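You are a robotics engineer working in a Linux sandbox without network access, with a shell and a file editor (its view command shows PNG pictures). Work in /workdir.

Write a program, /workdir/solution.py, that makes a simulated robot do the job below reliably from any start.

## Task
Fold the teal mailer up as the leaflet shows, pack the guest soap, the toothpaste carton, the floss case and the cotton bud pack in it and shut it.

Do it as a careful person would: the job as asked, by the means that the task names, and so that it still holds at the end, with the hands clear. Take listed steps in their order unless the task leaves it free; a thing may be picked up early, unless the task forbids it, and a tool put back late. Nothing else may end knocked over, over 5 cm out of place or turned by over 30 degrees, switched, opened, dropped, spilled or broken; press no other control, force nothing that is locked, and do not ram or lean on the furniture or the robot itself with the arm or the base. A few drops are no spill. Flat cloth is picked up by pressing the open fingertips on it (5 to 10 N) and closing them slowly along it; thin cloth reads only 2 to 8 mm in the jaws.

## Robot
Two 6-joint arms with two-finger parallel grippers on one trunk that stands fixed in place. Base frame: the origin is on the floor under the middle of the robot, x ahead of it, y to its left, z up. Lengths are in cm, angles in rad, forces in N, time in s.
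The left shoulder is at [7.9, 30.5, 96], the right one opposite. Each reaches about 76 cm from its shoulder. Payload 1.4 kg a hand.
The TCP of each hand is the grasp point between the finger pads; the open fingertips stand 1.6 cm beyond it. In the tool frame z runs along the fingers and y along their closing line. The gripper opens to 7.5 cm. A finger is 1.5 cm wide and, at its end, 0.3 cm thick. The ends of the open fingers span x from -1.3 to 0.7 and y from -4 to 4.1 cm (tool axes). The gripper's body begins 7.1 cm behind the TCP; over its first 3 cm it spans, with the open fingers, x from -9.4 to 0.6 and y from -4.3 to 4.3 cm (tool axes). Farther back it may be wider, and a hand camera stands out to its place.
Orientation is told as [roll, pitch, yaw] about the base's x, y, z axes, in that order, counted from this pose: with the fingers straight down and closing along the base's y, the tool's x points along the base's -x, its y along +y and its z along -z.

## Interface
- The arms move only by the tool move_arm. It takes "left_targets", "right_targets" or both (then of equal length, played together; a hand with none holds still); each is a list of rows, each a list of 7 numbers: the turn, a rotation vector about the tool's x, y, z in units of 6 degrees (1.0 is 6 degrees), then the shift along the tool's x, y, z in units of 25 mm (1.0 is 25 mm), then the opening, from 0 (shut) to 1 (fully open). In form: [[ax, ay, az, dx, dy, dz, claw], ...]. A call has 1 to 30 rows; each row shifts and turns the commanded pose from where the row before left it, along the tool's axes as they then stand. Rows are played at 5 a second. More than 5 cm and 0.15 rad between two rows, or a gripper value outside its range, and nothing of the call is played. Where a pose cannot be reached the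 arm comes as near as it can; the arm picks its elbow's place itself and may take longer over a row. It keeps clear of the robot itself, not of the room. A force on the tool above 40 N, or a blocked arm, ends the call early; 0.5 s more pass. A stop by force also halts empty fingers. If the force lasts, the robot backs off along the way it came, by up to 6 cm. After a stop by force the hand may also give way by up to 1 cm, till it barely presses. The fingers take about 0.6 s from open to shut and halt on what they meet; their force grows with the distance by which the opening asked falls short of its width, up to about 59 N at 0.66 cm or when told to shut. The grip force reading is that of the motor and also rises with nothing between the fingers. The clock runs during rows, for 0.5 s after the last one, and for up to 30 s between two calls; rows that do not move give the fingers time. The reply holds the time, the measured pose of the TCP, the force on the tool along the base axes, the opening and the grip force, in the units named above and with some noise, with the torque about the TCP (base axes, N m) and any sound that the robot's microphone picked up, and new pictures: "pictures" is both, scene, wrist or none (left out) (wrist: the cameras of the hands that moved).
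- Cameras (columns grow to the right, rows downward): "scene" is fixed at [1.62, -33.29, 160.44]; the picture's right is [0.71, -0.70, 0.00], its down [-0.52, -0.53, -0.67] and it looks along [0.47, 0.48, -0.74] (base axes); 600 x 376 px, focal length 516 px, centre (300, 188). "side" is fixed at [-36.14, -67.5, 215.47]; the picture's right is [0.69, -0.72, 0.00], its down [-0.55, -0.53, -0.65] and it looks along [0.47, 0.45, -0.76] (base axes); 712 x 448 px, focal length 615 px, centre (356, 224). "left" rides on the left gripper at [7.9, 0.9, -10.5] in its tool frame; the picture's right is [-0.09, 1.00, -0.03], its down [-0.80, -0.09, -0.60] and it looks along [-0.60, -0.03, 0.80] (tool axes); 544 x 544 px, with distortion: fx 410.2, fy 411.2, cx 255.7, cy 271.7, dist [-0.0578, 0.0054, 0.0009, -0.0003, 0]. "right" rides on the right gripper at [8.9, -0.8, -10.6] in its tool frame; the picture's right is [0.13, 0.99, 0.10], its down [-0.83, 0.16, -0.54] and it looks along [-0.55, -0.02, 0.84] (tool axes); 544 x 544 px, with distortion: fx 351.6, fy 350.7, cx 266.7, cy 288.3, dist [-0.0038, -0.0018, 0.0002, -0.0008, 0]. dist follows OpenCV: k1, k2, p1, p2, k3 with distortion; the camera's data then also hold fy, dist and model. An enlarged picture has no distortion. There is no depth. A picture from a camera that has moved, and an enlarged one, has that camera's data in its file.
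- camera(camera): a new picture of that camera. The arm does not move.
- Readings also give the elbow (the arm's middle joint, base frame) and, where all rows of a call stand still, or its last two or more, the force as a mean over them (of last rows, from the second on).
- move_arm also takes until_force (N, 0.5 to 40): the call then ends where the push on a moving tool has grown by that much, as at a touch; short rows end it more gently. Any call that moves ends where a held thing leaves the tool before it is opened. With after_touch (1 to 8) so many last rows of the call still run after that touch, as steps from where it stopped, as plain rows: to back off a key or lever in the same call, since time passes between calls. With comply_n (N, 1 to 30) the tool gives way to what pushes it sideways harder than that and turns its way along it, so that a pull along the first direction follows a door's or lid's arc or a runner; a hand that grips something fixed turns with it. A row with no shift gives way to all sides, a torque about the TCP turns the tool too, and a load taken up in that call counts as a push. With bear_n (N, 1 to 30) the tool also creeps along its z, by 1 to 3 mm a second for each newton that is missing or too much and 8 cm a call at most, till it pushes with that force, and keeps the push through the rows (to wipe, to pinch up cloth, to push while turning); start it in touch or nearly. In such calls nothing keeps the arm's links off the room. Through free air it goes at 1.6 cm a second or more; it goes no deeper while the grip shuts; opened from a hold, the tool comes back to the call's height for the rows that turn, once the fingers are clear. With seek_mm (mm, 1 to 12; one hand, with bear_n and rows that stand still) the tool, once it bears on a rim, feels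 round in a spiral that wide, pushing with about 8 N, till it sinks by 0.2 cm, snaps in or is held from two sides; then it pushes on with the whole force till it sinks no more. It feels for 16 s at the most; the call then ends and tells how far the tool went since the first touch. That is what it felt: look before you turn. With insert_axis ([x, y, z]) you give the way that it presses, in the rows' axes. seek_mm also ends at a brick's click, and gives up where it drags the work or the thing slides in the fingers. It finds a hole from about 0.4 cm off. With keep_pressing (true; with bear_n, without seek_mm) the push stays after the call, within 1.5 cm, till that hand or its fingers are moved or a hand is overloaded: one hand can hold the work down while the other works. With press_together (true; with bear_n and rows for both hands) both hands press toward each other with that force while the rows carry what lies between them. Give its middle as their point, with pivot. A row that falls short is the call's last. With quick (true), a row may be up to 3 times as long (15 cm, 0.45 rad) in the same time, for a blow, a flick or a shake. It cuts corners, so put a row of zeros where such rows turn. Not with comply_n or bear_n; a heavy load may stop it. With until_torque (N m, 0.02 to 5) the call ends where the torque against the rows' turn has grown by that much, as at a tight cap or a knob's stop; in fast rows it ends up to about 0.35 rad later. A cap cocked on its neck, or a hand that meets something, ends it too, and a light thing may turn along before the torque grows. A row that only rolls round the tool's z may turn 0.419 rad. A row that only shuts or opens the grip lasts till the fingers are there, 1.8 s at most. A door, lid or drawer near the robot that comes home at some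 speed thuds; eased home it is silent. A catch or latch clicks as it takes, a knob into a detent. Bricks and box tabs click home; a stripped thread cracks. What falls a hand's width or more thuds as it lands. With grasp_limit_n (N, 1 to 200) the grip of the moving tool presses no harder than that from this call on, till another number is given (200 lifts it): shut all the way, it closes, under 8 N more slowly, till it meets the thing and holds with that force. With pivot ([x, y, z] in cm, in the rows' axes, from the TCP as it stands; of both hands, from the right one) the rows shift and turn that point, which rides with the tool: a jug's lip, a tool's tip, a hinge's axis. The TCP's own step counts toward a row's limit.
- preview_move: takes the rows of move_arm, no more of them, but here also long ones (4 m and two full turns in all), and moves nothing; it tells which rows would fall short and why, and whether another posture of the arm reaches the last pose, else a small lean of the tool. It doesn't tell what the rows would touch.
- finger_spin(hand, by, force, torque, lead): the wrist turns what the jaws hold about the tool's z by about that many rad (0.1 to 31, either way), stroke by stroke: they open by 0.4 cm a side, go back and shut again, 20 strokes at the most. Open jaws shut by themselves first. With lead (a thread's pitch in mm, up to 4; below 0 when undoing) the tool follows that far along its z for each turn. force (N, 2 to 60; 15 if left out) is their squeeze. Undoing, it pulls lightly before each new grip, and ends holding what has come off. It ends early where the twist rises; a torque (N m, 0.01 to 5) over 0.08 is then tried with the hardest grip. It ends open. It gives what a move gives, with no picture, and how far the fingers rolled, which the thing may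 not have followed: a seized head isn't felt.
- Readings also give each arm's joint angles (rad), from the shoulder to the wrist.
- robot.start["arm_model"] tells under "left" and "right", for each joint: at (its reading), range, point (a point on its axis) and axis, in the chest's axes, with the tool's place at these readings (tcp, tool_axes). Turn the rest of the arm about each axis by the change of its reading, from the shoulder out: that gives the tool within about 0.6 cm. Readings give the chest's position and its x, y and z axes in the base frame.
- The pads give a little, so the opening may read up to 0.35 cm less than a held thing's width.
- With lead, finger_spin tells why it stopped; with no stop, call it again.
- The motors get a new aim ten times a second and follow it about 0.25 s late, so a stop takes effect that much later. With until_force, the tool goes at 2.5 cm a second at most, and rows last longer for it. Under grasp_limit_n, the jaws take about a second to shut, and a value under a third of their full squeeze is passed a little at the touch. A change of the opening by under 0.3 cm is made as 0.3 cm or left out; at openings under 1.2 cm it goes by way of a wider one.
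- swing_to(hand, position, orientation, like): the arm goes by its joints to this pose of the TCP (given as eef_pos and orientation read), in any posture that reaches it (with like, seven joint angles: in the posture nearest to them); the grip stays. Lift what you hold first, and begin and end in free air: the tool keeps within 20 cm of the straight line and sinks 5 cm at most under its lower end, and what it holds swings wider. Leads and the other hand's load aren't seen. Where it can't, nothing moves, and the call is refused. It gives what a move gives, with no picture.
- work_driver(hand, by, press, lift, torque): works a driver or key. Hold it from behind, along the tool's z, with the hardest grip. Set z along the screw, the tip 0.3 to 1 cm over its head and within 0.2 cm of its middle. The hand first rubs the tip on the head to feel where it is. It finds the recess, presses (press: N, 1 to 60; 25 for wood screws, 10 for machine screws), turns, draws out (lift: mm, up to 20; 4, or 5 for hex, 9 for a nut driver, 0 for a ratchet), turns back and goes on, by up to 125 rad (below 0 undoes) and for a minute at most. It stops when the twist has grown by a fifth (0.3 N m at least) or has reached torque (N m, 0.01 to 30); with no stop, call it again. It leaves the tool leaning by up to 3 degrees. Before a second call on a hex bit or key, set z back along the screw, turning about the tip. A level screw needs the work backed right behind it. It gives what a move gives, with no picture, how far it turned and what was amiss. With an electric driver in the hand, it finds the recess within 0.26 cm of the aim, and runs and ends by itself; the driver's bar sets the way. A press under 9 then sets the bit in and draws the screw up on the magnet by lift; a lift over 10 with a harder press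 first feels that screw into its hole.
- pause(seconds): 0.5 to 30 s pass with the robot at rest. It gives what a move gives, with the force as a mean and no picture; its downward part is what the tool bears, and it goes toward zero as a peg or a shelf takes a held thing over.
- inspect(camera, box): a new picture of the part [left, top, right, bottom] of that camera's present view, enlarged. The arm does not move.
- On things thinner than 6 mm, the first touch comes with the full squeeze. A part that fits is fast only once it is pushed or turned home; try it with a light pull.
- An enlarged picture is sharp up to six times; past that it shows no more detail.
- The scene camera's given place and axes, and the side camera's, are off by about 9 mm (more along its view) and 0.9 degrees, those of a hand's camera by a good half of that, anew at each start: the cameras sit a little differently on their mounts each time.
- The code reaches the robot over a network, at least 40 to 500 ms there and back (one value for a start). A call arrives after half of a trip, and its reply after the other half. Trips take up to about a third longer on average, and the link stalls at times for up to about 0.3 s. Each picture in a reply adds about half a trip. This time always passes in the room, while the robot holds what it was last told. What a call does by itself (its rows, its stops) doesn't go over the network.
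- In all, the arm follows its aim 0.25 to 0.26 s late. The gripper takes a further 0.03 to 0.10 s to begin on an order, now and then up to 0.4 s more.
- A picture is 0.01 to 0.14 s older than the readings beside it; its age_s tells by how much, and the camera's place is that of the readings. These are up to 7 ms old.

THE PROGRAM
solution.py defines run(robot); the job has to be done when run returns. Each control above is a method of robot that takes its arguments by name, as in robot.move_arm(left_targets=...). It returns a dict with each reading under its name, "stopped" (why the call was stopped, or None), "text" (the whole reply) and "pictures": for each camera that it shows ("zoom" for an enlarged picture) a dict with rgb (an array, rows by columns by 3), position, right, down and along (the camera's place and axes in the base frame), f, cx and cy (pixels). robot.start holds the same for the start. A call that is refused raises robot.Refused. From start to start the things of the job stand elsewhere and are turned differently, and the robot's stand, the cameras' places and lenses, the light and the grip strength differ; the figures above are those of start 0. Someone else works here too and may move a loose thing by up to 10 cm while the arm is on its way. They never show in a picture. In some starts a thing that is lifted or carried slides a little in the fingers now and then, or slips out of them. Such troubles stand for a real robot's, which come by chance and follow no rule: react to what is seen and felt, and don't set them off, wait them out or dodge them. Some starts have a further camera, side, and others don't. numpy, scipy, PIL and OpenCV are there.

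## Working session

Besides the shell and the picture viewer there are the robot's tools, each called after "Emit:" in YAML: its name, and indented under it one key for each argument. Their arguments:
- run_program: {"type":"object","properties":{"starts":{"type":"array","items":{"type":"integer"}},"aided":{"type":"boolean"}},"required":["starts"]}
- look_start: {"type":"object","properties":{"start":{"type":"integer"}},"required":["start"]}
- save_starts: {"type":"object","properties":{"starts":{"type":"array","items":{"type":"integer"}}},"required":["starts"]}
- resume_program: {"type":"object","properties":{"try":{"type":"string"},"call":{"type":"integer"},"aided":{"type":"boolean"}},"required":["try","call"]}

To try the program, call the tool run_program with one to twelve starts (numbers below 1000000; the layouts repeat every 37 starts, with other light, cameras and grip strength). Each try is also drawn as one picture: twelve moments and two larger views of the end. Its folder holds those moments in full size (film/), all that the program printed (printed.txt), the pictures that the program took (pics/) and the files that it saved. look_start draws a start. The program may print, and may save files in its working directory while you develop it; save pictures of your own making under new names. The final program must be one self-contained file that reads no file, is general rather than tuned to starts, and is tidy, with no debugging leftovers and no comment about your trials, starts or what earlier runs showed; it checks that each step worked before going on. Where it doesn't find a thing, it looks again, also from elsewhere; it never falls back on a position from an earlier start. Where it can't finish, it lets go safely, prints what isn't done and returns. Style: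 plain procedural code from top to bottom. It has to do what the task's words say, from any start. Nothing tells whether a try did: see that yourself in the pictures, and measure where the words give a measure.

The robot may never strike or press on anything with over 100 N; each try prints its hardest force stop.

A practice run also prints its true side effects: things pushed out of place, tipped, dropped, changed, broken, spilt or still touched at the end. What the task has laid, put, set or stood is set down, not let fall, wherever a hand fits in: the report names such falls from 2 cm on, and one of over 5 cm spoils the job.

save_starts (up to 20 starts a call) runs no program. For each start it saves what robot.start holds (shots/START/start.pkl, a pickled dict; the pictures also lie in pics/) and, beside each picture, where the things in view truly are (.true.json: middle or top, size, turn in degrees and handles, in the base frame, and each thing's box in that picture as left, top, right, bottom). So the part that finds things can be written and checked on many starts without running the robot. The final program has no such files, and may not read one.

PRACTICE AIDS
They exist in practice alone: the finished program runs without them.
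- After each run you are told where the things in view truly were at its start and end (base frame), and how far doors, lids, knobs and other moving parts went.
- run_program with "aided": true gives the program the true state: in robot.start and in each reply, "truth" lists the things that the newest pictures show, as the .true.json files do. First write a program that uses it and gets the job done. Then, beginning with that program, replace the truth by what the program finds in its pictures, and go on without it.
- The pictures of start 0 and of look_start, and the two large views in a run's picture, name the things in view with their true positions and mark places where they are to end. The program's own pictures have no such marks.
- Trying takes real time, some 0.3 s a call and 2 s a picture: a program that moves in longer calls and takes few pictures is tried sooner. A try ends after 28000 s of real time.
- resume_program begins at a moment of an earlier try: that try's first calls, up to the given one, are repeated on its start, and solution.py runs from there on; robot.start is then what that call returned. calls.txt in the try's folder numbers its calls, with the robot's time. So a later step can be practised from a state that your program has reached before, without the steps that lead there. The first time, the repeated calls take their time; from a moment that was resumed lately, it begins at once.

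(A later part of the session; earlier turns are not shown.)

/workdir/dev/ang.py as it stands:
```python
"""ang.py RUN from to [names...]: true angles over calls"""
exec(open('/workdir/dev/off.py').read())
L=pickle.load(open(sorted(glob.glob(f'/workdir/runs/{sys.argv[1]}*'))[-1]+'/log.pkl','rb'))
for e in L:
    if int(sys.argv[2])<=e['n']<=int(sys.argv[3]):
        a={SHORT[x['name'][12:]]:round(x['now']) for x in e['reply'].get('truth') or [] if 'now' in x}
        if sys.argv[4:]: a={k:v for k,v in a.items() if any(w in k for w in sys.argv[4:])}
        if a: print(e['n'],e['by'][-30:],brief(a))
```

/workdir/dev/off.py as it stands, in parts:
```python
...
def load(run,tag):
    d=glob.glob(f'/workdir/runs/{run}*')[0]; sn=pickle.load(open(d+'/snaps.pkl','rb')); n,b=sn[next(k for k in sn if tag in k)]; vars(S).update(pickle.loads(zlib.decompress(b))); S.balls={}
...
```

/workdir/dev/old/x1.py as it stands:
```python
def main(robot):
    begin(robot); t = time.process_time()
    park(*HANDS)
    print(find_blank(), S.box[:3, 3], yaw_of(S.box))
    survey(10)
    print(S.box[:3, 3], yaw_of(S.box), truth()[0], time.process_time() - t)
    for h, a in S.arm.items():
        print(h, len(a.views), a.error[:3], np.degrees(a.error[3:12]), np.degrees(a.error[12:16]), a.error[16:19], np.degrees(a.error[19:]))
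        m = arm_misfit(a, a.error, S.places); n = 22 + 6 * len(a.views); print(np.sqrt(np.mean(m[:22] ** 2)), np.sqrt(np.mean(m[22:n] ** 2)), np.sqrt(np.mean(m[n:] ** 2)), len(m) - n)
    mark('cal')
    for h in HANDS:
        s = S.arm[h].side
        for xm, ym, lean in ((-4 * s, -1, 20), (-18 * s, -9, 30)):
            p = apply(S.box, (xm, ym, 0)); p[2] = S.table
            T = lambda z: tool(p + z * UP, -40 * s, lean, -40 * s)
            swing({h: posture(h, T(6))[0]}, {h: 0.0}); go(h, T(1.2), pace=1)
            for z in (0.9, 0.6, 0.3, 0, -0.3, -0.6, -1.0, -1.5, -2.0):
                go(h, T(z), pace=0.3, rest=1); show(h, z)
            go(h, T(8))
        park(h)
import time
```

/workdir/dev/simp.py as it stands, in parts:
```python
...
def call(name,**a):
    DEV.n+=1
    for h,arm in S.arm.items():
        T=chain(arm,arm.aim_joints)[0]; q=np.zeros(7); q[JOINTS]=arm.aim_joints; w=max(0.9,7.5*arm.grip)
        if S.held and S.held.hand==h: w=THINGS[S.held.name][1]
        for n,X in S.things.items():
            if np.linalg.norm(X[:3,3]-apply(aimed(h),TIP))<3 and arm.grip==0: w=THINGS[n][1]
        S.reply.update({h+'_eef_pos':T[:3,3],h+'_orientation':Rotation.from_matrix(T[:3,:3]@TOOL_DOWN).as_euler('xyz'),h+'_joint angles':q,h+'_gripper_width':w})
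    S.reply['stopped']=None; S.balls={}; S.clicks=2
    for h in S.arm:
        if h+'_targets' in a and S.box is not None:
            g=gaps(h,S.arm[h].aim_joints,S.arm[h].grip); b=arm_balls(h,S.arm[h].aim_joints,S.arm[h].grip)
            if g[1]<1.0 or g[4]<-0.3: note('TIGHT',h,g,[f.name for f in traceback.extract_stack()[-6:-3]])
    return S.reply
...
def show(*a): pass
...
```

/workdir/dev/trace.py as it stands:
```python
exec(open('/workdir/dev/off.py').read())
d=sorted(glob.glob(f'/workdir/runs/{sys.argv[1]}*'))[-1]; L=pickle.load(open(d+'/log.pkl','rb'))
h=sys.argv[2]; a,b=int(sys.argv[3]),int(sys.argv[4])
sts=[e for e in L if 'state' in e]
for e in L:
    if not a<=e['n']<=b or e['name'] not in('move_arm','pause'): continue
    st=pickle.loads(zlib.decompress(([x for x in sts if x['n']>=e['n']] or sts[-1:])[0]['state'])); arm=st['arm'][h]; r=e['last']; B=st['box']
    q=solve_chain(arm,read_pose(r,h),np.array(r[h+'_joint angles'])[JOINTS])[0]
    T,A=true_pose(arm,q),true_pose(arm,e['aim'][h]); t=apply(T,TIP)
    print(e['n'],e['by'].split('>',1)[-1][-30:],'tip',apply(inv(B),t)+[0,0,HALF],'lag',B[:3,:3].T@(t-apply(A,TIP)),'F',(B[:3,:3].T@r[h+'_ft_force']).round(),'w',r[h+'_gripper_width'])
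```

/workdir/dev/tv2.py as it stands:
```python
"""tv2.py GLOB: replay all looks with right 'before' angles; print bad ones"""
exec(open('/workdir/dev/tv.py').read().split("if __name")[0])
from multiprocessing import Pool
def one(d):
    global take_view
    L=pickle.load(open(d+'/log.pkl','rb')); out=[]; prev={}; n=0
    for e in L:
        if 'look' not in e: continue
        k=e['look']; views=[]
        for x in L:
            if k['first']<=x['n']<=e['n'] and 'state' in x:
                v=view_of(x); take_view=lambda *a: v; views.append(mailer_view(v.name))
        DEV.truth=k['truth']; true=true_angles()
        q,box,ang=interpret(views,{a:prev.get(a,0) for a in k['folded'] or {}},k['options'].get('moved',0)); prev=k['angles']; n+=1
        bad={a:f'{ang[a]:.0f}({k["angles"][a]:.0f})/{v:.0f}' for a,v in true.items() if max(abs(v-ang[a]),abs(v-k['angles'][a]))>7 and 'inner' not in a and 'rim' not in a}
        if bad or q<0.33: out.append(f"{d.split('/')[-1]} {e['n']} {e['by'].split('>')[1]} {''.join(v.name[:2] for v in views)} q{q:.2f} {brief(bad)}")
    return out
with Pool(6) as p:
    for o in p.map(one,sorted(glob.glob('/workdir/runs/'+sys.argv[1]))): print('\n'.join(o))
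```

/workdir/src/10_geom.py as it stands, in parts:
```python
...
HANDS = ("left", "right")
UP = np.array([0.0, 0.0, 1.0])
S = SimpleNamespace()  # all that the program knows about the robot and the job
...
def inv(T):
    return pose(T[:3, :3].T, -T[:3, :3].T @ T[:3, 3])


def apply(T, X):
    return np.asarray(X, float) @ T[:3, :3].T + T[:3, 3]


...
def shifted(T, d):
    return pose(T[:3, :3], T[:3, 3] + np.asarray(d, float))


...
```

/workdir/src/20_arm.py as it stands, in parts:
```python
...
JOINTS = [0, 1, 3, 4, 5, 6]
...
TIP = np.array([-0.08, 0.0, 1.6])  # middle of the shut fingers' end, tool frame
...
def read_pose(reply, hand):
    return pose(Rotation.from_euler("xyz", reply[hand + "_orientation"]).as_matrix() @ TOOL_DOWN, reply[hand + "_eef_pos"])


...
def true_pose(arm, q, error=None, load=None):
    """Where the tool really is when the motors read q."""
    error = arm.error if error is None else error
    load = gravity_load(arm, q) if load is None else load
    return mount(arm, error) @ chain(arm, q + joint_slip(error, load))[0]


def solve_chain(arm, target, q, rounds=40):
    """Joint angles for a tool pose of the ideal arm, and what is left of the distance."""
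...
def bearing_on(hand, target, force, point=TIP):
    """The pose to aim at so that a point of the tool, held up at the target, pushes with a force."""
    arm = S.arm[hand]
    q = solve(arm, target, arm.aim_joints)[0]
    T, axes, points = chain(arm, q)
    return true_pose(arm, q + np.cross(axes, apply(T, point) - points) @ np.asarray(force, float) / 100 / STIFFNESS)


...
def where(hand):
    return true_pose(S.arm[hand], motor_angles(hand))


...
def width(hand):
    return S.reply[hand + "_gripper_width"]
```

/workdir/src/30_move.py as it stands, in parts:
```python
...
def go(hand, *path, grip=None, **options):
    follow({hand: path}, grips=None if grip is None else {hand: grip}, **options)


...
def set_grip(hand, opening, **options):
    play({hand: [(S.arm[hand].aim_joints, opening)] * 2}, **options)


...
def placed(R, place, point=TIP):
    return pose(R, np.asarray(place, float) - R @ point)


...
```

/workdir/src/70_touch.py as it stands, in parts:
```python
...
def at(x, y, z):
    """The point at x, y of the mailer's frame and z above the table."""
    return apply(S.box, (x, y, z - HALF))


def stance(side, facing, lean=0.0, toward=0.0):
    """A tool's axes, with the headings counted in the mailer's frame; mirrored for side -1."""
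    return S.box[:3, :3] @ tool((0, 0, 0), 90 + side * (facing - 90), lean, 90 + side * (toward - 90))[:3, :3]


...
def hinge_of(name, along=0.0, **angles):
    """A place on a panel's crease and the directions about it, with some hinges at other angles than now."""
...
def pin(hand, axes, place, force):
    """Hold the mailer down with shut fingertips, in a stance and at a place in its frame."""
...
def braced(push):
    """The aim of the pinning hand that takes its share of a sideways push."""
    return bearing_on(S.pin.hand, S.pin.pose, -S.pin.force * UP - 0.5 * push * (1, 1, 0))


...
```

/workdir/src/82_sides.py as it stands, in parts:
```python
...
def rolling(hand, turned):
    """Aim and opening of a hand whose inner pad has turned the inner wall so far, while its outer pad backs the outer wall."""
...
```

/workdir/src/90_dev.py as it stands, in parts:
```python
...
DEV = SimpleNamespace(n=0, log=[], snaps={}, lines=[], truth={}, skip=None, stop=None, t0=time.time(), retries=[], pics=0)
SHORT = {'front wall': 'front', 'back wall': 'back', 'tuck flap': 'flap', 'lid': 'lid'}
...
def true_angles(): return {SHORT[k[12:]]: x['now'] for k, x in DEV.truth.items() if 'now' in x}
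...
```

```bash
cd /workdir && python dev/trace.py 087_start85 left 452 487; python dev/ang.py 087_start85 451 490 left front back;  python dev/trace.py 087_start83 left 440 500 | grep -v "prise\|square"
```

```text
452 l_over>slip_under>reach>travel tip [-25.92  -0.5    2.42] lag [ 0.04 -0.2  -0.06] F [-0. -1.  1.] w 0.0
453 >roll_over>slip_under>reach>go tip [-24.67  -0.35   1.19] lag [-0.2  -0.05  0.05] F [ 0. -2.  1.] w 0.0
454 l_side>roll_over>slip_under>go tip [-23.59   0.12   0.27] lag [-1.68  0.47  1.03] F [-9. -0.  8.] w 0.0
455 roll_side>roll_over>go tip [-9.94 -0.77  6.68] lag [-0.31  0.36  0.17] F [-4.  1.  2.] w 4.42
456 roll_side>roll_over>go tip [-8.92  0.13  1.76] lag [-0.22 -0.12  0.25] F [-1.  0.  0.] w 3.4
457 roll_side>squeeze_wall>go tip [-8.92  0.15  1.64] lag [-0.22 -0.1   0.13] F [-1. -0.  1.] w 3.45
458 roll_side>squeeze_wall>go tip [-9.48  0.32  1.38] lag [-0.4  -0.08  0.18] F [-1. -0.  3.] w 2.17
459 roll_side>squeeze_wall>go tip [-9.96  0.32  1.35] lag [-0.57 -0.08  0.15] F [-4. -3.  4.] w 0.88
460 roll_side>squeeze_wall>go tip [-9.96  0.34  1.37] lag [-0.56 -0.06  0.17] F [-3. -0.  0.] w 0.88
461 roll_side>squeeze_wall>go tip [-10.12   0.45   1.35] lag [-0.07  0.05  0.15] F [-1. -1.  4.] w 0.85
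462 roll_side>squeeze_wall>go tip [-10.2    0.34   1.25] lag [1.62 3.17 2.66] F [ 1.  0. 10.] w 0.85
463 roll_side>squeeze_wall>go tip [-10.     0.41   1.39] lag [0.19 0.07 0.14] F [-0. -1.  3.] w 0.85
464 oll_side>squeeze_wall>set_grip tip [-10.03   0.44   1.39] lag [0.16 0.1  0.14] F [ 2. -0.  0.] w 1.27
465 roll_side>squeeze_wall>go tip [-9.97  0.29  1.61] lag [ 0.08 -0.11 -0.59] F [ 1. -0.  0.] w 1.27
466 oll_side>squeeze_wall>set_grip tip [-10.13   0.3    1.6 ] lag [-0.08 -0.1  -0.6 ] F [-0.  2. -0.] w 0.9
467 roll_side>squeeze_wall>go tip [-10.28  -0.     1.39] lag [2.75 5.04 3.32] F [-0.  1. 11.] w 0.9
468 roll_side>squeeze_wall>go tip [-10.07   0.25   1.55] lag [0.21 0.25 0.16] F [-1. -3.  4.] w 0.9
469 oll_side>squeeze_wall>set_grip tip [-9.99  0.19  1.58] lag [0.29 0.19 0.19] F [1. 0. 1.] w 1.3
470 roll_side>squeeze_wall>go tip [-10.     0.27   1.65] lag [ 0.05 -0.13 -0.56] F [ 0. -0.  0.] w 1.3
471 oll_side>squeeze_wall>set_grip tip [-10.04   0.19   1.68] lag [ 0.01 -0.21 -0.52] F [-0. -0. -0.] w 0.88
472 roll_side>squeeze_wall>go tip [-10.26  -0.16   1.4 ] lag [3.6  6.4  4.19] F [-1.  1. 16.] w 0.88
473 roll_side>squeeze_wall>go tip [-10.     0.16   1.67] lag [0.26 0.32 0.27] F [2. 1. 2.] w 0.88
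474 oll_side>squeeze_wall>set_grip tip [-10.06  -0.08   1.47] lag [0.2  0.08 0.06] F [-0. -0.  0.] w 1.27
475 roll_side>squeeze_wall>go tip [-9.99  0.02  1.53] lag [ 0.06 -0.38 -0.67] F [-0.  0. -0.] w 1.3
476 oll_side>squeeze_wall>set_grip tip [-10.1    0.01   1.53] lag [-0.05 -0.39 -0.67] F [-0.  0.  1.] w 0.9
477 roll_side>let_go>go tip [-10.13   0.01   1.5 ] lag [-0.02  0.   -0.03] F [0. 0. 4.] w 0.9
478 roll_side>let_go>set_grip tip [-10.01  -0.04   1.52] lag [ 0.09 -0.05 -0.01] F [1. 1. 0.] w 3.0
479 roll_side>let_go>withdraw>go tip [-10.15  -3.5    7.18] lag [-0.14  0.02 -0.42] F [-0.  2. -1.] w 3.0
480 de>look>look>stand_over>travel tip [-12.15 -10.73  25.02] lag [ 0.01 -0.12 -0.53] F [-0. -1. -2.] w 3.0
484 ll_side>roll_over>reach>travel tip [-16.4   -2.28   6.99] lag [-0.01 -0.04 -0.08] F [1. 0. 1.] w 4.9
485 roll_side>roll_over>reach>go tip [-14.96  -1.88   4.95] lag [-0.25 -0.57  0.19] F [-2. -2.  4.] w 4.9
486 roll_side>roll_over>go tip [-9.82 -1.15  4.98] lag [-0.11  0.16  0.21] F [-1. -0.  1.] w 4.85
487 roll_side>roll_over>go tip [-8.3  -0.16  5.42] lag [ 0.4  -0.41  3.9 ] F [-1.  0.  1.] w 3.6
451 ook>look>mailer_view>take_view RfrontE=93 RbackE=93 LfrontE=90 front=92 back=86 LbackE=91 Louter=0 Lrim=0
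452 l_over>slip_under>reach>travel RfrontE=93 RbackE=93 Linner=11 front=92 back=86 Lrim=0 Louter=0
453 >roll_over>slip_under>reach>go RfrontE=93 Linner=11 RbackE=93 front=92 back=86 Lrim=0 Louter=0
454 l_side>roll_over>slip_under>go Linner=11 RfrontE=93 RbackE=93 front=92 Lrim=0 back=86 Louter=0
455 fold_up>roll_side>roll_over>go Lrim=38 Linner=28 Louter=90 LfrontE=90 RfrontE=93 RbackE=93 LbackE=91 front=92 back=86
456 fold_up>roll_side>roll_over>go Linner=78 Louter=88 LfrontE=90 Lrim=78 LbackE=90 RfrontE=93 RbackE=93 front=91 back=86
457 d_up>roll_side>squeeze_wall>go Linner=79 Louter=88 LfrontE=90 Lrim=76 LbackE=90 RfrontE=93 RbackE=93 front=91 back=86
458 d_up>roll_side>squeeze_wall>go Linner=90 Louter=90 LfrontE=90 Lrim=78 LbackE=90 RfrontE=93 RbackE=93 front=91 back=86
459 d_up>roll_side>squeeze_wall>go Louter=90 Linner=111 LfrontE=90 LbackE=90 Lrim=69 RfrontE=93 RbackE=93 front=91 back=86
460 d_up>roll_side>squeeze_wall>go Louter=90 Linner=111 LfrontE=90 LbackE=90 Lrim=69 RfrontE=93 RbackE=93 front=91 back=86
461 d_up>roll_side>squeeze_wall>go Louter=90 Linner=112 LfrontE=90 LbackE=90 Lrim=68 RfrontE=93 RbackE=93 front=91 back=86
462 d_up>roll_side>squeeze_wall>go Louter=90 Linner=112 LfrontE=90 LbackE=90 Lrim=68 RfrontE=93 RbackE=93 front=91 back=86
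463 d_up>roll_side>squeeze_wall>go Louter=90 Linner=112 LfrontE=90 LbackE=90 Lrim=68 RfrontE=93 RbackE=93 front=91 back=86
464 oll_side>squeeze_wall>set_grip Louter=90 Linner=110 LfrontE=90 LbackE=90 Lrim=68 RfrontE=93 RbackE=93 front=91 back=86
465 d_up>roll_side>squeeze_wall>go Louter=90 Linner=109 LfrontE=90 Lrim=67 LbackE=90 RfrontE=93 RbackE=93 front=91 back=86
466 oll_side>squeeze_wall>set_grip Louter=90 Linner=111 LfrontE=90 Lrim=69 LbackE=90 RfrontE=92 RbackE=93 front=91 back=86
467 d_up>roll_side>squeeze_wall>go Louter=90 Linner=111 LfrontE=90 Lrim=69 LbackE=90 RfrontE=92 RbackE=93 front=91 back=86
468 d_up>roll_side>squeeze_wall>go Louter=90 Linner=111 LfrontE=90 Lrim=69 LbackE=90 RfrontE=92 RbackE=93 front=91 back=86
469 oll_side>squeeze_wall>set_grip Louter=90 Linner=109 LfrontE=90 Lrim=69 LbackE=90 RfrontE=92 RbackE=93 front=91 back=86
470 d_up>roll_side>squeeze_wall>go Louter=90 Linner=108 LfrontE=90 Lrim=68 LbackE=90 RfrontE=92 RbackE=93 front=91 back=86
471 oll_side>squeeze_wall>set_grip Louter=90 Linner=110 LfrontE=90 Lrim=70 LbackE=90 RfrontE=92 RbackE=93 front=91 back=86
472 d_up>roll_side>squeeze_wall>go Louter=90 Linner=110 LfrontE=90 Lrim=70 LbackE=90 RfrontE=92 RbackE=93 front=91 back=86
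473 d_up>roll_side>squeeze_wall>go Louter=90 Linner=110 LfrontE=90 Lrim=70 LbackE=90 RfrontE=92 RbackE=93 front=91 back=86
474 oll_side>squeeze_wall>set_grip Louter=90 Linner=109 LfrontE=90 Lrim=69 LbackE=90 RfrontE=92 RbackE=93 front=91 back=86
475 d_up>roll_side>squeeze_wall>go Louter=90 Linner=107 LfrontE=90 Lrim=69 LbackE=90 RfrontE=92 RbackE=93 front=91 back=86
476 oll_side>squeeze_wall>set_grip Louter=90 Linner=111 LfrontE=90 Lrim=69 LbackE=90 RfrontE=92 RbackE=93 front=91 back=86
477 fold_up>roll_side>let_go>go Louter=90 Linner=111 LfrontE=90 Lrim=69 LbackE=90 RfrontE=92 RbackE=93 front=91 back=86
478 d_up>roll_side>let_go>set_grip Louter=89 Linner=102 LfrontE=90 Lrim=67 LbackE=90 RfrontE=92 RbackE=93 front=91 back=86
479 p>roll_side>let_go>withdraw>go Lrim=44 Linner=66 LfrontE=89 RfrontE=92 RbackE=93 Louter=76 front=91 back=86 LbackE=89
480 de>look>look>stand_over>travel RfrontE=92 RbackE=93 front=91 back=86 LfrontE=89
481 ok>mailer_view>take_view>shoot RfrontE=92 RbackE=93 front=91 back=86 LfrontE=89
482 ook>look>mailer_view>take_view RfrontE=92 RbackE=93 front=91 back=86 LfrontE=89
483 ook>look>mailer_view>take_view RfrontE=92 RbackE=93 front=91 back=86 LfrontE=89
484 ll_side>roll_over>reach>travel Lrim=43 RfrontE=92 RbackE=93 Linner=66 front=91 Louter=52 LfrontE=89 back=86 LbackE=89
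485 p>roll_side>roll_over>reach>go Lrim=50 Linner=69 Louter=52 RfrontE=92 RbackE=93 LfrontE=89 front=91 LbackE=91 back=86
486 fold_up>roll_side>roll_over>go Linner=75 Lrim=43 Louter=71 LfrontE=89 RfrontE=92 LbackE=103 RbackE=93 front=91 back=88
487 fold_up>roll_side>roll_over>go Lrim=3 Linner=115 Louter=87 LfrontE=89 RfrontE=92 LbackE=117 RbackE=93 front=91 back=92
488 fold_up>stand_back>let_go>go Lrim=18 Linner=104 Louter=86 LfrontE=89 RfrontE=92 LbackE=113 front=91 RbackE=93 back=92
489 _up>stand_back>let_go>set_grip Lrim=34 Linner=92 Louter=84 LfrontE=89 LbackE=94 RfrontE=92 front=91 RbackE=93 back=87
490 >stand_back>let_go>withdraw>go Linner=67 RfrontE=92 front=91 Lrim=26 RbackE=93 LfrontE=89 back=86 Louter=52 LbackE=88
451 l_over>slip_under>reach>travel tip [-25.72  -0.15   2.68] lag [ 0.11  0.14 -0.26] F [ 0.  1. -0.] w 0.0
452 >roll_over>slip_under>reach>go tip [-24.53  -0.12   1.46] lag [-0.19  0.17 -0.15] F [ 0. -2.  1.] w 0.0
453 l_side>roll_over>slip_under>go tip [-21.98  -0.21   0.19] lag [-0.63  0.07 -0.42] F [-2. -0.  0.] w 0.0
454 roll_side>roll_over>go tip [-9.65 -0.52  6.24] lag [0.09 0.64 0.2 ] F [-2.  1.  3.] w 4.82
455 roll_side>roll_over>go tip [-8.73  0.46  1.57] lag [-0.05  0.17  0.04] F [-0.  0.  2.] w 3.63
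456 roll_side>squeeze_wall>go tip [-8.72  0.46  1.58] lag [-0.04  0.17  0.05] F [1. 0. 2.] w 3.64
457 roll_side>squeeze_wall>go tip [-9.14  0.53  1.39] lag [-0.07  0.13  0.18] F [ 0. -1.  4.] w 2.76
458 roll_side>squeeze_wall>go tip [-9.51  0.63  1.42] lag [-0.42  0.22  0.21] F [-0.  1.  2.] w 1.47
459 roll_side>squeeze_wall>go tip [-9.88  0.71  1.4 ] lag [-0.14  0.3   0.2 ] F [0. 0. 4.] w 0.87
460 roll_side>squeeze_wall>go tip [-9.86  0.71  1.39] lag [-0.12  0.3   0.19] F [0. 2. 1.] w 0.87
461 roll_side>squeeze_wall>go tip [-9.9   0.75  1.38] lag [0.14 0.34 0.17] F [ 0. -1.  4.] w 0.92
462 roll_side>squeeze_wall>go tip [-9.97  0.66  1.2 ] lag [1.83 3.11 2.45] F [-2. -1.  8.] w 0.92
463 roll_side>squeeze_wall>go tip [-9.87  0.75  1.29] lag [0.09 0.08 0.09] F [-1. -2.  5.] w 0.92
464 oll_side>squeeze_wall>set_grip tip [-9.86  0.74  1.28] lag [0.1  0.07 0.08] F [-2. -1.  1.] w 1.22
465 roll_side>squeeze_wall>go tip [-9.92  0.55  1.74] lag [ 0.13  0.14 -0.47] F [ 0.  0. -1.] w 1.22
466 oll_side>squeeze_wall>set_grip tip [-9.91  0.53  1.73] lag [ 0.14  0.13 -0.48] F [1. 0. 0.] w 0.88
467 roll_side>squeeze_wall>go tip [-10.02   0.29   1.56] lag [2.99 4.7  3.28] F [-0.  1. 12.] w 0.88
468 roll_side>let_go>go tip [-9.83  0.49  1.7 ] lag [0.19 0.19 0.14] F [ 1. -1.  3.] w 0.88
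469 roll_side>let_go>set_grip tip [-10.06   0.23   1.34] lag [-0.04 -0.06 -0.23] F [-1. -3.  1.] w 2.98
470 roll_side>let_go>withdraw>go tip [-10.02  -3.04   6.91] lag [ 0.    0.19 -0.51] F [-0.  1. -1.] w 2.98
471 de>look>look>stand_over>travel tip [-13.41 -10.65  24.6 ] lag [ 0.11 -0.05 -0.65] F [0. 1. 0.] w 2.98
475 ll_side>press_rim>reach>travel tip [-9.99 -0.69  9.31] lag [-0.1  -0.02 -0.17] F [0. 1. 2.] w 0.0
476 roll_side>press_rim>reach>go tip [-9.69 -0.12  7.32] lag [ 0.21 -0.13 -0.29] F [-0.  0. -0.] w 0.0
477 roll_side>press_rim>go tip [-9.59 -0.09  6.58] lag [0.68 1.11 1.44] F [ 1. -2.  8.] w 0.0
478 roll_side>press_rim>go tip [-9.78 -0.4   6.15] lag [2.38 6.16 6.02] F [-0. -1. 25.] w 0.0
479 roll_side>press_rim>go tip [-10.06  -0.16   8.91] lag [-0.17 -0.17 -0.69] F [ 0.  0. -0.] w 0.0
480 t_side>hold_floor>pin>unpin>go tip [-10.05  -0.17   8.89] lag [-0.16 -0.18 -0.71] F [-0. -1. -0.] w 0.0
481 ld_floor>pin>unpin>withdraw>go tip [-10.05  -0.17   8.89] lag [-0.16 -0.18 -0.71] F [ 0.  0. -0.] w 0.0
482 ide>hold_floor>pin>park>travel tip [-10.05  -0.17   8.9 ] lag [-0.16 -0.17 -0.7 ] F [-0. -0. -1.] w 0.0
483 de>hold_floor>pin>reach>travel tip [-6.47 -2.35  5.36] lag [ 0.17 -0.01 -0.19] F [ 1. -0.  1.] w 0.0
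484 t_side>hold_floor>pin>reach>go tip [-5.05 -0.36  1.02] lag [-0.06 -0.37 -0.44] F [-1. -1.  1.] w 0.0
485 lift_side>hold_floor>pin>go tip [-5.06 -0.11  0.5 ] lag [4.74 5.25 4.93] F [-2. -3. 20.] w 0.0
```

```bash
cd /workdir && python - <<'E'
s=open('dev/tv2.py').read()
s=s.replace("DEV.truth=k['truth']; true=true_angles()","DEV.truth={t['name']:t for x in L if k['first']<=x['n']<=e['n'] for t in x['reply'].get('truth') or []}; true=true_angles()")
s=s.replace("and 'rim' not in a}","and 'rim' not in a and not ('ear' in a and abs(v-ang[a])<12)}")
open('dev/tv2.py','w').write(s)
E
cat > dev/sq.py <<'E'
"""sq.py GLOB...: rim/inner angles through squeeze_wall"""
exec(open('/workdir/dev/off.py').read())
for d in sorted(x for g in sys.argv[1:] for x in glob.glob('/workdir/runs/'+g)):
    L=pickle.load(open(d+'/log.pkl','rb')); groups=[]
    for i,e in enumerate(L):
        if 'squeeze_wall' in e['by']:
            if 'squeeze_wall' not in L[i-1]['by']: groups.append([L[i-1]])
            groups[-1].append(e)
    out=[]
    for g in groups:
        h=max(HANDS,key=lambda h:g[0]['last'][h+'_gripper_width']); s=[]
        for e in g:
            a={SHORT[x['name'][12:]]:round(x['now']) for x in e['reply'].get('truth') or [] if 'now' in x}
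            t=f"{a.get(h+' rim')}"+'*'*str(e['reply'].get('heard')).count('click')
            if not s or s[-1]!=t: s.append(t)
        out.append(f"{h[0]}{len(g)}: "+' '.join(s[:9]))
    print(d[-11:].replace('_start',':'),' | '.join(out))
E
python dev/sq.py '082*' '083*' '087*'; cat dev/x1.py
```

```text
082:10 l8: 99 98 85 69 70 80** | r8: 99 98 84 72 80**
082:12 l8: 99 98 71 74 81** | r8: 99 97 70 71 80**
082:13 l13: 95 96 82 69 78 79 80** | r13: 99 97 84 69 70 78 79 80**
082:15 l7: 98 95 70 73 80** | r8: 99 97 81 70 71 80**
082:18 l8: 99 98 72 73 75 80** | r8: 99 97 74 73 74 80**
/082:3 l8: 98 85 69 71 80** | r8: 99 97 83 70 71 80**
082:37 l8: 98 96 82 69 70 80** | r13: 99 97 86 71 72 78 79 80**
082:38 l8: 96 95 83 69 72 80** | r8: 99 98 90 72 74 80**
082:41 l8: 98 95 70 69 71 80** | r8: 99 98 82 70 73 80**
/082:6 l13: 99 98 76 69 70 77 78 79 80** | r13: 99 98 97 78 69 71 79 80 80**
/082:7 l13: 99 96 75 69 70 79 80 80** | r13: 99 98 71 70 79 80 80**
/082:8 l8: 98 72 73 75 80** | r7: 99 98 74 75 80**
083:39 l8: 99 97 82 70 71 81** | r13: 98 99 98 81 70 71 77 78 80**
083:40 l8: 96 95 88 69 71 80** | r8: 98 97 85 73 74 80**
083:42 l8: 99 97 88 71 72 80** | r8: 99 96 86 69 70 80**
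083:43 l12: 96 97 96 70 71 80 80** 80 | r13: 99 96 81 70 71 79 80** 80
083:46 l8: 98 96 84 70 71 80** | r8: 98 96 69 71 80**
083:48 l8: 99 84 70 72 80** | r8: 99 97 72 69 72 80**
083:50 l13: 98 96 82 69 78 79 80** | r8: 99 85 71 73 80**
083:51 l8: 98 96 79 70 71 80** | r18: 99 97 77 69 70 78 79 80 80**
083:52 l8: 98 96 77 72 73 80** | r8: 99 98 76 70 73 80**
083:53 l8: 98 96 70 73 80** | r8: 99 98 87 69 73 80**
083:54 l8: 99 96 82 71 72 81** | r13: 98 96 82 69 70 78 79 80**
083:56 l13: 94 95 93 73 71 72 79 80 80** | r13: 99 97 82 70 71 80 81** 81
087:44 l8: 97 96 73 72 80** | r8: 99 97 79 70 72 80**
087:45 l8: 98 97 83 70 72 80** | r19: 99 90 73 70 71 76 77 78 79
087:47 l8: 98 84 72 73 80** | r8: 99 97 84 70 72 80**
087:49 l8: 98 97 82 70 71 81** | r8: 99 98 72 76 80**
087:55 l8: 99 96 84 70 71 80** | r8: 99 98 83 72 73 80**
087:74 l13: 99 97 83 72 73 79 80 80** 80 | r13: 99 97 83 71 72 78 79 80 80**
087:75 l18: 92 91 80 69 70 78 80** | r8: 99 86 71 72 80**
087:78 
087:79 l13: 94 95 83 70 71 79 80 80** | r13: 99 98 87 70 71 76 77 78 80**
087:83 l13: 97 95 70 69 71 80 80** 80 | r8: 98 97 82 69 71 80**
087:85 l21: 78 76 78 69 68 67 69 68 70
087:90 l8: 98 72 70 72 80** | r9: 99 98 90 69 70 72 80**
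@wrapped
def play(real, tracks, **o):
    try: real(tracks, **o)
    finally:
        if 'squeeze_wall' in DEV.log[-1]['by']:
            for h in tracks: show(h, f"[{DEV.n}] ask {S.arm[h].grip*7.5:.2f} lim {o.get('grasp_limit_n')} G {S.reply[h+'_gripper_force']}")
FIRST = [0]
@wrapped
def squeeze_wall(real, hand):
    if FIRST[0] > 1: return real(hand)
    side = -S.arm[hand].side
    go(S.pin.hand, bearing_on(S.pin.hand, S.pin.pose, -6 * UP), pace=1.0)
    for s in (12, 24, 36, 200)[:1 + 3 * FIRST[0]]:
        go(hand, placed(stance(side, 90, 30, 90), at((10.48 - min(width(hand), 2.8) / 2) * side, 0.4, 2.2)), grip=0.0, rest=2, grasp_limit_n=s)
    go(S.pin.hand, braced(0 * UP), pace=1.0)
@wrapped
def press_rim(real, hand):
    if FIRST[0] > 1: real(hand)
    peek('rim')
@wrapped
def roll_side(real, hand):
    try: real(hand)
    finally: FIRST[0] += 1
```

```bash
cd /workdir && cat > dev/ro.py <<'E'
"""ro.py GLOB...: angles through roll_over (left side)"""
exec(open('/workdir/dev/off.py').read())
for d in sorted(x for g in sys.argv[1:] for x in glob.glob('/workdir/runs/'+g)):
    L=pickle.load(open(d+'/log.pkl','rb')); a={}; s=[]; sts=[e for e in L if 'state' in e]
    for i,e in enumerate(L):
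        a.update({SHORT[x['name'][12:]]:x['now'] for x in e['reply'].get('truth') or [] if 'now' in x})
        if e['by'].endswith('square_wall>set_grip'): s.append(f"pre f{a['front']:.0f} b{a['back']:.0f}")
        if e['by'].endswith('square_wall>go'): s.append(f"max f{a['front']:.0f} b{a['back']:.0f} |")
        if e['by'].endswith('roll_over>slip_under>go'):
            st=pickle.loads(zlib.decompress([x for x in sts if x['n']>=e['n']][0]['state'])); arm=st['arm']['left']; r=e['last']; B=st['box']
            t=apply(inv(B),apply(true_pose(arm,solve_chain(arm,read_pose(r,'left'),np.array(r['left_joint angles'])[JOINTS])[0]),TIP))
            s.append(f"f{a['front']:.1f} b{a['back']:.1f} in{a['left inner']:.0f} tip {t[0]:.1f}")
        if e['by'].endswith('roll_over>go'): s.append(f"({a['left outer']:.0f},{a['left rim']:.0f},{a['left inner']:.0f})")
        if 'squeeze' in e['by']: break
    print(d[-11:].replace('_start',':'),' '.join(s))
E
python dev/ro.py '082*' '083*' '087*'
```

```text
082:10 pre f84 b69 max f84 b92 | pre f84 b87 max f92 b87 | f91.1 b86.7 in13 tip -22.2 (90,39,28) (90,99,54)
082:12 pre f79 b73 max f79 b92 | pre f80 b86 max f92 b86 | f87.7 b85.7 in10 tip -23.0 (90,31,28) (90,99,51)
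082:13 pre f86 b70 max f87 b91 | pre f87 b85 max f92 b85 | f92.2 b84.6 in11 tip -23.3 (90,33,28) (89,95,57)
082:15 pre f82 b67 max f82 b92 | pre f82 b85 max f92 b85 | f87.3 b85.3 in10 tip -23.3 (90,31,27) (90,98,54)
082:18 pre f82 b68 max f82 b92 | pre f82 b85 max f92 b85 | f87.6 b85.4 in12 tip -23.2 (90,27,30) (90,99,52)
/082:3 pre f81 b69 max f81 b91 | pre f82 b85 max f92 b85 | f88.2 b85.2 in11 tip -22.8 (90,28,29) (90,98,52)
082:37 pre f78 b72 max f78 b91 | pre f80 b85 max f92 b85 | f87.2 b85.0 in10 tip -22.9 (90,30,26) (90,98,52)
082:38 pre f80 b69 max f80 b92 | pre f80 b84 max f92 b84 | f86.6 b84.5 in12 tip -23.2 (90,26,30) (90,96,57)
082:41 pre f85 b64 max f85 b92 | pre f86 b85 max f92 b85 | f90.2 b85.1 in12 tip -23.0 (90,32,30) (90,98,53)
/082:6 pre f81 b75 max f82 b88 | pre f82 b88 max f92 b88 | f88.6 b88.5 in15 tip -22.1 (90,36,34) (90,99,53)
/082:7 pre f80 b74 max f80 b92 | pre f80 b89 max f92 b89 | f88.5 b88.8 in14 tip -22.0 (90,29,34) (90,99,53)
/082:8 pre f83 b64 max f83 b92 | pre f82 b85 max f92 b85 | f87.2 b85.4 in12 tip -23.5 (90,32,28) (90,98,55)
083:39 pre f82 b66 max f82 b92 | pre f82 b86 max f92 b86 | f88.1 b85.5 in12 tip -23.8 (90,27,29) (90,99,54)
083:40 pre f82 b67 max f82 b92 | pre f82 b85 max f92 b85 | f88.3 b84.8 in9 tip -23.0 (90,30,25) (89,96,54)
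083:42 pre f83 b76 max f84 b90 | pre f84 b89 max f92 b89 | f88.0 b88.6 in14 tip -22.3 (90,31,35) (90,99,52)
083:43 pre f81 b69 max f81 b92 | pre f81 b84 max f92 b84 | pre f87 b84 max f87 b92 | f86.7 b84.1 in10 tip -22.5 (90,44,26) (90,96,54)
083:46 pre f80 b69 max f81 b91 | pre f81 b85 max f92 b85 | f88.3 b84.9 in10 tip -23.1 (90,30,28) (90,98,53)
083:48 pre f79 b74 max f79 b92 | pre f80 b90 max f92 b90 | f87.4 b90.0 in13 tip -22.4 (90,34,31) (90,99,53)
083:50 pre f82 b71 max f82 b92 | pre f83 b85 max f92 b85 | f88.0 b85.0 in13 tip -22.3 (90,36,33) (90,98,53)
083:51 pre f77 b72 max f78 b89 | pre f78 b86 max f92 b86 | f87.0 b85.9 in13 tip -22.4 (90,32,33) (90,98,54)
083:52 pre f77 b75 max f78 b89 | pre f78 b88 max f92 b88 | f86.9 b87.6 in15 tip -22.2 (90,28,37) (89,98,53)
083:53 pre f79 b75 max f79 b92 | pre f79 b89 max f92 b89 | f86.8 b88.7 in9 tip -23.3 (90,34,25) (89,98,58)
083:54 pre f82 b66 max f82 b92 | pre f83 b86 max f92 b86 | f87.8 b86.2 in13 tip -22.3 (90,32,33) (90,99,51)
083:56 pre f77 b70 max f77 b92 | pre f77 b85 max f92 b85 | f85.3 b84.8 in11 tip -23.3 (91,25,28) (90,94,56)
087:44 pre f80 b65 max f80 b92 | pre f80 b85 max f92 b85 | f87.1 b85.2 in12 tip -23.0 (90,31,31) (89,97,54)
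087:45 pre f76 b74 max f76 b92 | pre f77 b85 max f92 b85 | pre f87 b86 max f87 b92 | f87.4 b85.4 in9 tip -22.8 (90,28,26) (90,98,52)
087:47 pre f82 b70 max f82 b92 | pre f82 b85 max f92 b85 | f88.1 b85.2 in12 tip -23.5 (90,23,32) (90,98,53)
087:49 pre f80 b68 max f80 b92 | pre f81 b85 max f92 b85 | f87.2 b85.1 in10 tip -23.1 (90,20,27) (90,98,51)
087:55 pre f83 b65 max f83 b92 | pre f83 b85 max f92 b85 | f88.5 b85.4 in10 tip -23.1 (90,32,27) (90,99,52)
087:74 pre f81 b68 max f81 b92 | pre f81 b85 max f92 b85 | f87.8 b85.2 in8 tip -23.1 (90,35,24) (90,99,52)
087:75 pre f79 b73 max f79 b92 | pre f80 b84 max f92 b84 | f86.6 b83.5 in14 tip -22.1 (90,26,36) (90,92,59)
087:78 
087:79 pre f81 b71 max f81 b92 | pre f82 b84 max f92 b84 | pre f90 b84 max f90 b92 | f89.8 b83.9 in11 tip -23.1 (90,26,30) (90,94,58)
087:83 pre f80 b71 max f81 b89 | pre f82 b86 max f92 b86 | f90.3 b85.9 in16 tip -22.0 (90,42,33) (89,97,56)
087:85 pre f87 b70 max f88 b89 | pre f88 b86 max f92 b86 | f92.2 b86.4 in11 tip -23.6 (90,38,28) (88,78,78)
087:90 pre f82 b66 max f82 b92 | pre f82 b85 max f92 b85 | f86.8 b85.4 in10 tip -23.2 (90,28,27) (90,98,51)
```

```bash
cd /workdir && cat mk.py && cat > dev/x3.py <<'E'
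def ta():
    a = true_angles(); return ' '.join(f"{k[:1]}{k[5:8]}={a[k]:.1f}" for k in ('left outer','left rim','left inner','front','back','left front ear','left back ear') if k in a)
@wrapped
def play(real, tracks, **o):
    by = [f.name for f in traceback.extract_stack()]
    if 'roll_over' in by and 'slip_under' not in by and 'reach' not in by and len(tracks) == 1 and FINE:
        (h, t), = tracks.items(); real({h: t[:30]}, **o)
        for i in range(30, len(t), 3):
            real({h: t[i:i+3]}, **o); show(h, f"[{DEV.n}] {ta()}")
        return
    try: real(tracks, **o)
    finally:
        if 'squeeze_wall' in by or 'roll_over' in by:
            for h in tracks: show(h, f"[{DEV.n}] G {S.reply[h+'_gripper_force']} {ta()}")
FINE = True
def squeeze_wall(hand):
    side = -S.arm[hand].side
    R = stance(side, 90, 30, 90); out = side * S.box[:3, 0]
    go(S.pin.hand, bearing_on(S.pin.hand, S.pin.pose, -6 * UP), pace=1.0)
    for squeeze in (12, 24, 36, 200, 200):
        with suppress(Failed):
            go(hand, placed(R, at((10.48 - min(width(hand), 2.8) / 2) * side, 0.4, 1.2)), grip=0.0, rest=2, grasp_limit_n=squeeze)
        if width(hand) < 0.95:
            break
    go(S.pin.hand, braced(0 * UP), pace=1.0)
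    T = placed(R, at(10.05 * side, 0.4, 1.2))
    go(hand, T, grasp_limit_n=5, rest=2)
    for force, push, grip in ((9, 0, 5), (15, 6, 8), (22, 6, 12), (28, 6, 16), (28, 10, 5), (28, 0, 5)):
        go(hand, bearing_on(hand, T, push * out), bearing_on(hand, T, push * out - force * UP), pace=0.7, rest=2)
        if S.clicks:
            return
        T = placed(R, at(10.05 * side, 0.4, 2.2))
        go(hand, where(hand))
        set_grip(hand, 1.25 / 7.5, grasp_limit_n=200)
        go(hand, shifted(T, 0.6 * UP), pace=0.5)
        set_grip(hand, 0, grasp_limit_n=grip)
E
./mk.py -r 087_start85 'lock the left side#1' -s 'left side#2' -x x3.py
```

```text
#!/usr/bin/env python3
"""mk.py [-r run tag] [-s stop] [-x extra.py]: build a dev solution.py;  mk.py final"""
import sys,glob,pickle,base64,argparse
p=argparse.ArgumentParser(); p.add_argument('final',nargs='?'); p.add_argument('-r',nargs=2); p.add_argument('-s'); p.add_argument('-x'); a=p.parse_args()
src=''.join(open(f).read() for f in sorted(glob.glob('/workdir/src/[0-8]*.py')))
if not a.final:
    res=None
    if a.r:
        d=glob.glob(f'/workdir/runs/{a.r[0]}*')[0]; snaps=pickle.load(open(d+'/snaps.pkl','rb')); tag=next(k for k in snaps if a.r[1] in k)
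        n,b=snaps[tag]; res=(n,base64.b64encode(b).decode(),tag); print('resume',d.split('/')[-1],n,tag)
    src+=open('/workdir/src/90_dev.py').read()+f'RESUME = {res!r}\nSTOP = {a.s!r}\n'+(open('/workdir/dev/'+a.x).read() if a.x else '')
compile(src,'solution.py','exec'); open('/workdir/solution.py','w').write(src)
resume 087_start85 431 lock the left side#1
```

Emit:
resume_program:
  try: "087_start85"
  call: 431
  aided: true

```text
start 85: the program ran to its end; ended at 1698 s after 305 calls; force stops 0; side effects: none; picture: runs/088_start85/film.png
truly, at the start (base frame, cm): teal mailer middle [40.8, 15.2, 74.6], turned -96.0 degrees; guest soap middle [52.3, -12.4, 75.4], turned 160.0 degrees; teal mailer inside top [41.2, 15.1, 74.7], turned -96.0 degrees; toothpaste carton middle [52.0, 52.0, 75.4], turned 142.0 degrees; floss case middle [30.3, -14.5, 75.3], turned 41.0 degrees; cotton bud pack middle [31.4, 42.5, 75.3], turned -15.0 degrees; teal mailer right front ear middle [30.6, 3.6, 74.6], turned to -0.0 degrees (shut 90.0, open 0.0); teal mailer right outer wall middle [39.3, 1.9, 74.6], turned to -0.0 degrees (shut 90.0, open 0.0); teal mailer left front ear middle [33.4, 28.7, 74.6], turned to -0.0 degrees (shut 90.0, open 0.0); teal mailer right wall top middle [38.9, -1.5, 74.6], turned to 0.0 degrees (shut 90.0, open 0.0); teal mailer right inner wall middle [38.5, -4.8, 74.6], turned to 0.0 degrees (shut 90.0, open 0.0); teal mailer front wall middle [31.9, 16.2, 74.6], turned to 0.0 degrees (shut 90.0, open 0.0); teal mailer left wall top middle [42.7, 31.9, 74.6], turned to -0.0 degrees (shut 90.0, open 0.0); teal mailer left inner wall middle [43.0, 35.2, 74.6], turned to -0.0 degrees (shut 90.0, open 0.0); teal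 mailer left outer wall middle [42.3, 28.5, 74.6], turned to -0.0 degrees (shut 90.0, open 0.0); teal mailer right back ear middle [48.1, 1.7, 74.6], turned to -0.0 degrees (shut 90.0, open 0.0)
truly, at the end (base frame, cm): teal mailer middle [40.4, -0.5, 74.6], turned -91.0 degrees; toothpaste carton middle [38.3, 1.9, 75.7], turned 90.0 degrees; floss case middle [37.9, -5.2, 75.6], turned 93.0 degrees; cotton bud pack middle [43.6, -4.6, 75.6], turned -91.0 degrees
truly, parts that move: teal mailer right front ear turns from 90 (shut) to 0 (open) degrees: -0 at the start, -58.2 to 171.9 on the way, 89.5 at the end; teal mailer right outer wall turns from 90 (shut) to 0 (open) degrees: -0 at the start, -0 to 90.5 on the way, 89.5 at the end; teal mailer left front ear turns from 90 (shut) to 0 (open) degrees: -0 at the start, -58.2 to 171.9 on the way, 89.6 at the end; teal mailer right wall top turns from 90 (shut) to 0 (open) degrees: 0 at the start, -0.2 to 98.9 on the way, 88.1 at the end; teal mailer right inner wall turns from 90 (shut) to 0 (open) degrees: 0 at the start, 0 to 110.8 on the way, 91.3 at the end; teal mailer front wall turns from 90 (shut) to 0 (open) degrees: 0 at the start, 0 to 154.7 on the way, 89.3 at the end; teal mailer left wall top turns from 90 (shut) to 0 (open) degrees: -0 at the start, -0.2 to 98.9 on the way, 93.7 at the end; teal mailer left inner wall turns from 90 (shut) to 0 (open) degrees: -0 at the start, -0 to 109.3 on the way, 85.7 at the end
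The mailer is folded, packed and shut.
calls 736 pics 76 real 1335 retries []
```

```bash
cd /workdir && sed -n '1,/lift the right/p' runs/088_start85/log.txt | cut -c1-200 | sed 's/ l tip/ tip/; s/  */ /g'; grep -n "G [0-9]" runs/088_start85/log.txt | grep " r tip" | cut -c1-220 | sed 's/lout.* r tip//; s/  */ /g' | tail -12
```

```text
 look[432-434] sclesi q0.58 at 41.6,0.4,-89 moved 0.0,-0.0,-0 err 0.1,0.0,1 Linner=12/11
== lock the left side#1: call 434 t=1022.9
 look[442-444] siscle q0.57 at 41.7,0.3,-90 moved 0.1,0.2,-0 err 0.1,0.0,0 back=85/87 RbackE=89/94 Linner=12
 look[452-454] silesc q0.58 at 41.7,0.2,-89 moved 0.1,-0.0,0 err 0.1,-0.1,1 front=92/92 RbackE=89/93 Linner=12
 [455] G 38.4 lout=0.0 lrim=-0.2 linn=11.2 f=92.3 b=86.4 lfro=90.6 lbac=91.2 tip [-25.9 -0.44 2.37] lag [ 0.06 -0.15 -0.12] F [ 0.98 -1.41 0.1 ] w 0.0
 [456] G 39.3 lout=0.0 lrim=-0.2 linn=11.2 f=92.3 b=86.4 lfro=90.6 lbac=91.2 tip [-24.67 -0.28 1.1 ] lag [-0.2 0.02 -0.05] F [-0.19 0.6 1.6 ] w 0.0
 [457] G 38.6 lout=0.0 lrim=-0.2 linn=11.2 f=92.3 b=86.4 lfro=90.6 lbac=91.2 tip [-23.55 0.16 0.3 ] lag [-1.63 0.52 1.06] F [-8.29 1.09 8.4 ] w 0.0
 [459] lout=90.4 lrim=66.1 linn=27.7 f=92.2 b=86.3 lfro=90.7 lbac=91.2 tip [-9.76 -0.78 5.53] lag [0.13 0.6 0.65] F [-3.19 0.63 3.7 ] w 4.9
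 [460] lout=90.4 lrim=82.3 linn=34.6 f=91.2 b=86.3 lfro=90.7 lbac=91.2 tip [-9.13 -0.89 4.5 ] lag [0.83 0.54 0.82] F [-0.61 -0.99 2.7 ] w 4.42
 [461] lout=90.4 lrim=97.5 linn=32.0 f=91.2 b=86.3 lfro=90.7 lbac=91.2 tip [-8.54 -0.76 3.37] lag [0.27 0.24 0.37] F [-0.9 0.31 2.2 ] w 4.42
 [462] lout=90.4 lrim=98.8 linn=41.6 f=91.2 b=86.3 lfro=90.7 lbac=91.1 tip [-8.5 -0.37 2.45] lag [-0.03 -0.21 0.27] F [-0.91 -1.19 2.1 ] w 4.25
 [463] lout=90.4 lrim=98.9 linn=51.5 f=91.2 b=86.3 lfro=90.7 lbac=91.0 tip [-8.73 -0.11 1.8 ] lag [-0.11 -0.29 0.13] F [-1.93 -2.38 2.3 ] w 3.7
 [464] lout=90.4 lrim=98.6 linn=54.7 f=91.2 b=86.3 lfro=90.7 lbac=90.8 tip [-8.79 -0.02 1.58] lag [-0.08 -0.27 0.07] F [-1.11 -1.29 2.7 ] w 3.52
 [465] G 34.3 lout=90.4 lrim=98.6 linn=54.7 f=91.2 b=86.3 lfro=90.7 lbac=90.5 r tip [ 4.93 -0.14 0.68] lag [-1.7 2.38 2.53] F [ 2.78 -1.83 10.7 ] w 0.0
 [466] G 8.6 lout=90.2 lrim=97.1 linn=62.5 f=91.2 b=86.3 lfro=90.6 lbac=90.3 tip [-9.23 0.12 1.46] lag [-0.15 -0.28 0.26] F [-2.12 -1.58 6.2 ] w 2.9
 [467] G 11.9 lout=90.4 lrim=72.8 linn=97.9 f=91.2 b=86.2 lfro=90.7 lbac=90.5 tip [-9.56 0.21 1.53] lag [-0.48 -0.19 0.33] F [-2.33 -2.47 5.9 ] w 1.77
 [468] G 26.9 lout=90.3 lrim=70.8 linn=109.3 f=91.2 b=86.2 lfro=89.8 lbac=89.9 tip [-9.96 0.27 1.48] lag [-0.36 -0.13 0.28] F [-1.22 -1.69 5.6 ] w 0.88
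 [469] G 34.6 lout=90.3 lrim=70.8 linn=109.3 f=91.2 b=86.2 lfro=89.8 lbac=89.8 r tip [ 5.19 -0.19 0.57] lag [-3.85 5.65 5. ] F [ 1.57 -2.42 16. ] w 0.0
 [470] G 7.3 lout=90.3 lrim=72.3 linn=107.8 f=91.2 b=86.2 lfro=89.8 lbac=89.8 tip [-10.06 0.37 1.47] lag [-0.01 -0.03 0.27] F [-0.91 -0.99 3.7 ] w 0.93
 ~~ 471 click, click
 [471] G 7.7 lout=90.0 lrim=80.3 linn=100.1 f=91.2 b=87.5 lfro=89.6 lbac=89.6 tip [-10.1 0.23 1.29] lag [1.71 3.07 2.71] F [-0.72 -1.39 10.1 ] w 0.93
 look[475-478] lesisc q0.50 at 42.0,-0.1,-90 moved 0.3,0.3,-0 err 0.3,-0.2,0 Louter=90 Lrim=95 Linner=91/99
== lift the right side#1: call 483 t=1123.5
14: [465] G 34.3 [ 4.93 -0.14 0.68] lag [-1.7 2.38 2.53] F [ 2.78 -1.83 10.7 ] w 0.0
18: [469] G 34.6 [ 5.19 -0.19 0.57] lag [-3.85 5.65 5. ] F [ 1.57 -2.42 16. ] w 0.0
28: [512] G 39.2 [25.98 -0.09 2.5 ] lag [0.03 0.2 0.01] F [-0.4 -0.3 0.6] w 0.0
29: [513] G 39.9 [24.61 -0.05 1.31] lag [0.14 0.24 0.16] F [-0. -0.9 0.1] w 0.0
30: [514] G 39.1 [23.42 0.59 0.2 ] lag [1.53 0.88 0.96] F [8.4 2.19 7.5 ] w 0.0
38: [523] G 8.4 [9.01 0.54 1.77] lag [-0.07 0.13 0.57] F [1.2 0.7 0.6] w 2.75
39: [524] G 20.6 [9.24 0.61 1.73] lag [0.14 0.2 0.53] F [ 2.79 -5.1 6.3 ] w 2.4
40: [525] G 29.3 [9.78 0.66 1.83] lag [0.51 0.25 0.62] F [ 1.2 -0.9 4.8] w 0.9
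42: [527] G 7.2 [9.99 0.76 1.76] lag [-0.05 0.35 0.56] F [-0.1 -0.8 3. ] w 0.93
44: [528] G 8.3 [10. 0.64 1.57] lag [-1.46 3.34 2.97] F [-0.6 -0.8 9.6] w 0.93
```

```bash
cd /workdir && cat > /tmp/a.py <<'E'
exec(open('/workdir/dev/off.py').read())
load('087_start85','lock the left side#2'); S.pin=None
bo=bearing_on
for a in range(102,241,12):
    s=''
    for bearing_on in (lambda h,T,*a:T, bo):
        T,o=rolling('left',a); h=hinge_of('left outer')
        for k in (-1,1):
            p=apply(T,(TIP[0],k*o*3.75,TIP[2]))-h.centre; s+=f' ({p@h.flat:.1f},{p[2]:.1f})'
    print(a,f'{o*7.5:.1f}',s)
E
python /tmp/a.py
```

```text
102 4.3  (0.4,9.5) (3.3,6.3) (0.1,9.6) (2.9,6.4)
114 4.5  (-1.1,9.4) (1.9,6.1) (-1.7,9.3) (1.3,6.0)
126 4.3  (-1.7,9.1) (1.4,6.1) (-2.2,8.7) (0.9,5.7)
138 4.6  (-2.3,8.7) (1.2,5.7) (-2.5,7.9) (1.0,5.0)
150 4.9  (-2.7,8.2) (1.1,5.2) (-2.6,7.0) (1.3,4.1)
162 5.0  (-3.1,7.6) (1.0,4.7) (-2.6,6.1) (1.7,3.4)
174 4.9  (-3.3,6.9) (0.9,4.3) (-2.4,5.1) (1.9,2.8)
186 4.4  (-3.5,6.2) (0.5,4.2) (-2.4,4.4) (1.6,2.6)
198 4.4  (-4.0,5.3) (0.2,3.6) (-3.1,3.8) (1.1,2.3)
210 4.5  (-4.2,4.2) (0.2,2.9) (-4.1,3.4) (0.2,2.1)
222 4.4  (-4.2,3.1) (0.2,2.2) (-4.0,2.6) (0.3,1.7)
234 4.0  (-3.8,2.0) (0.2,1.7) (-3.7,1.7) (0.2,1.5)
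```

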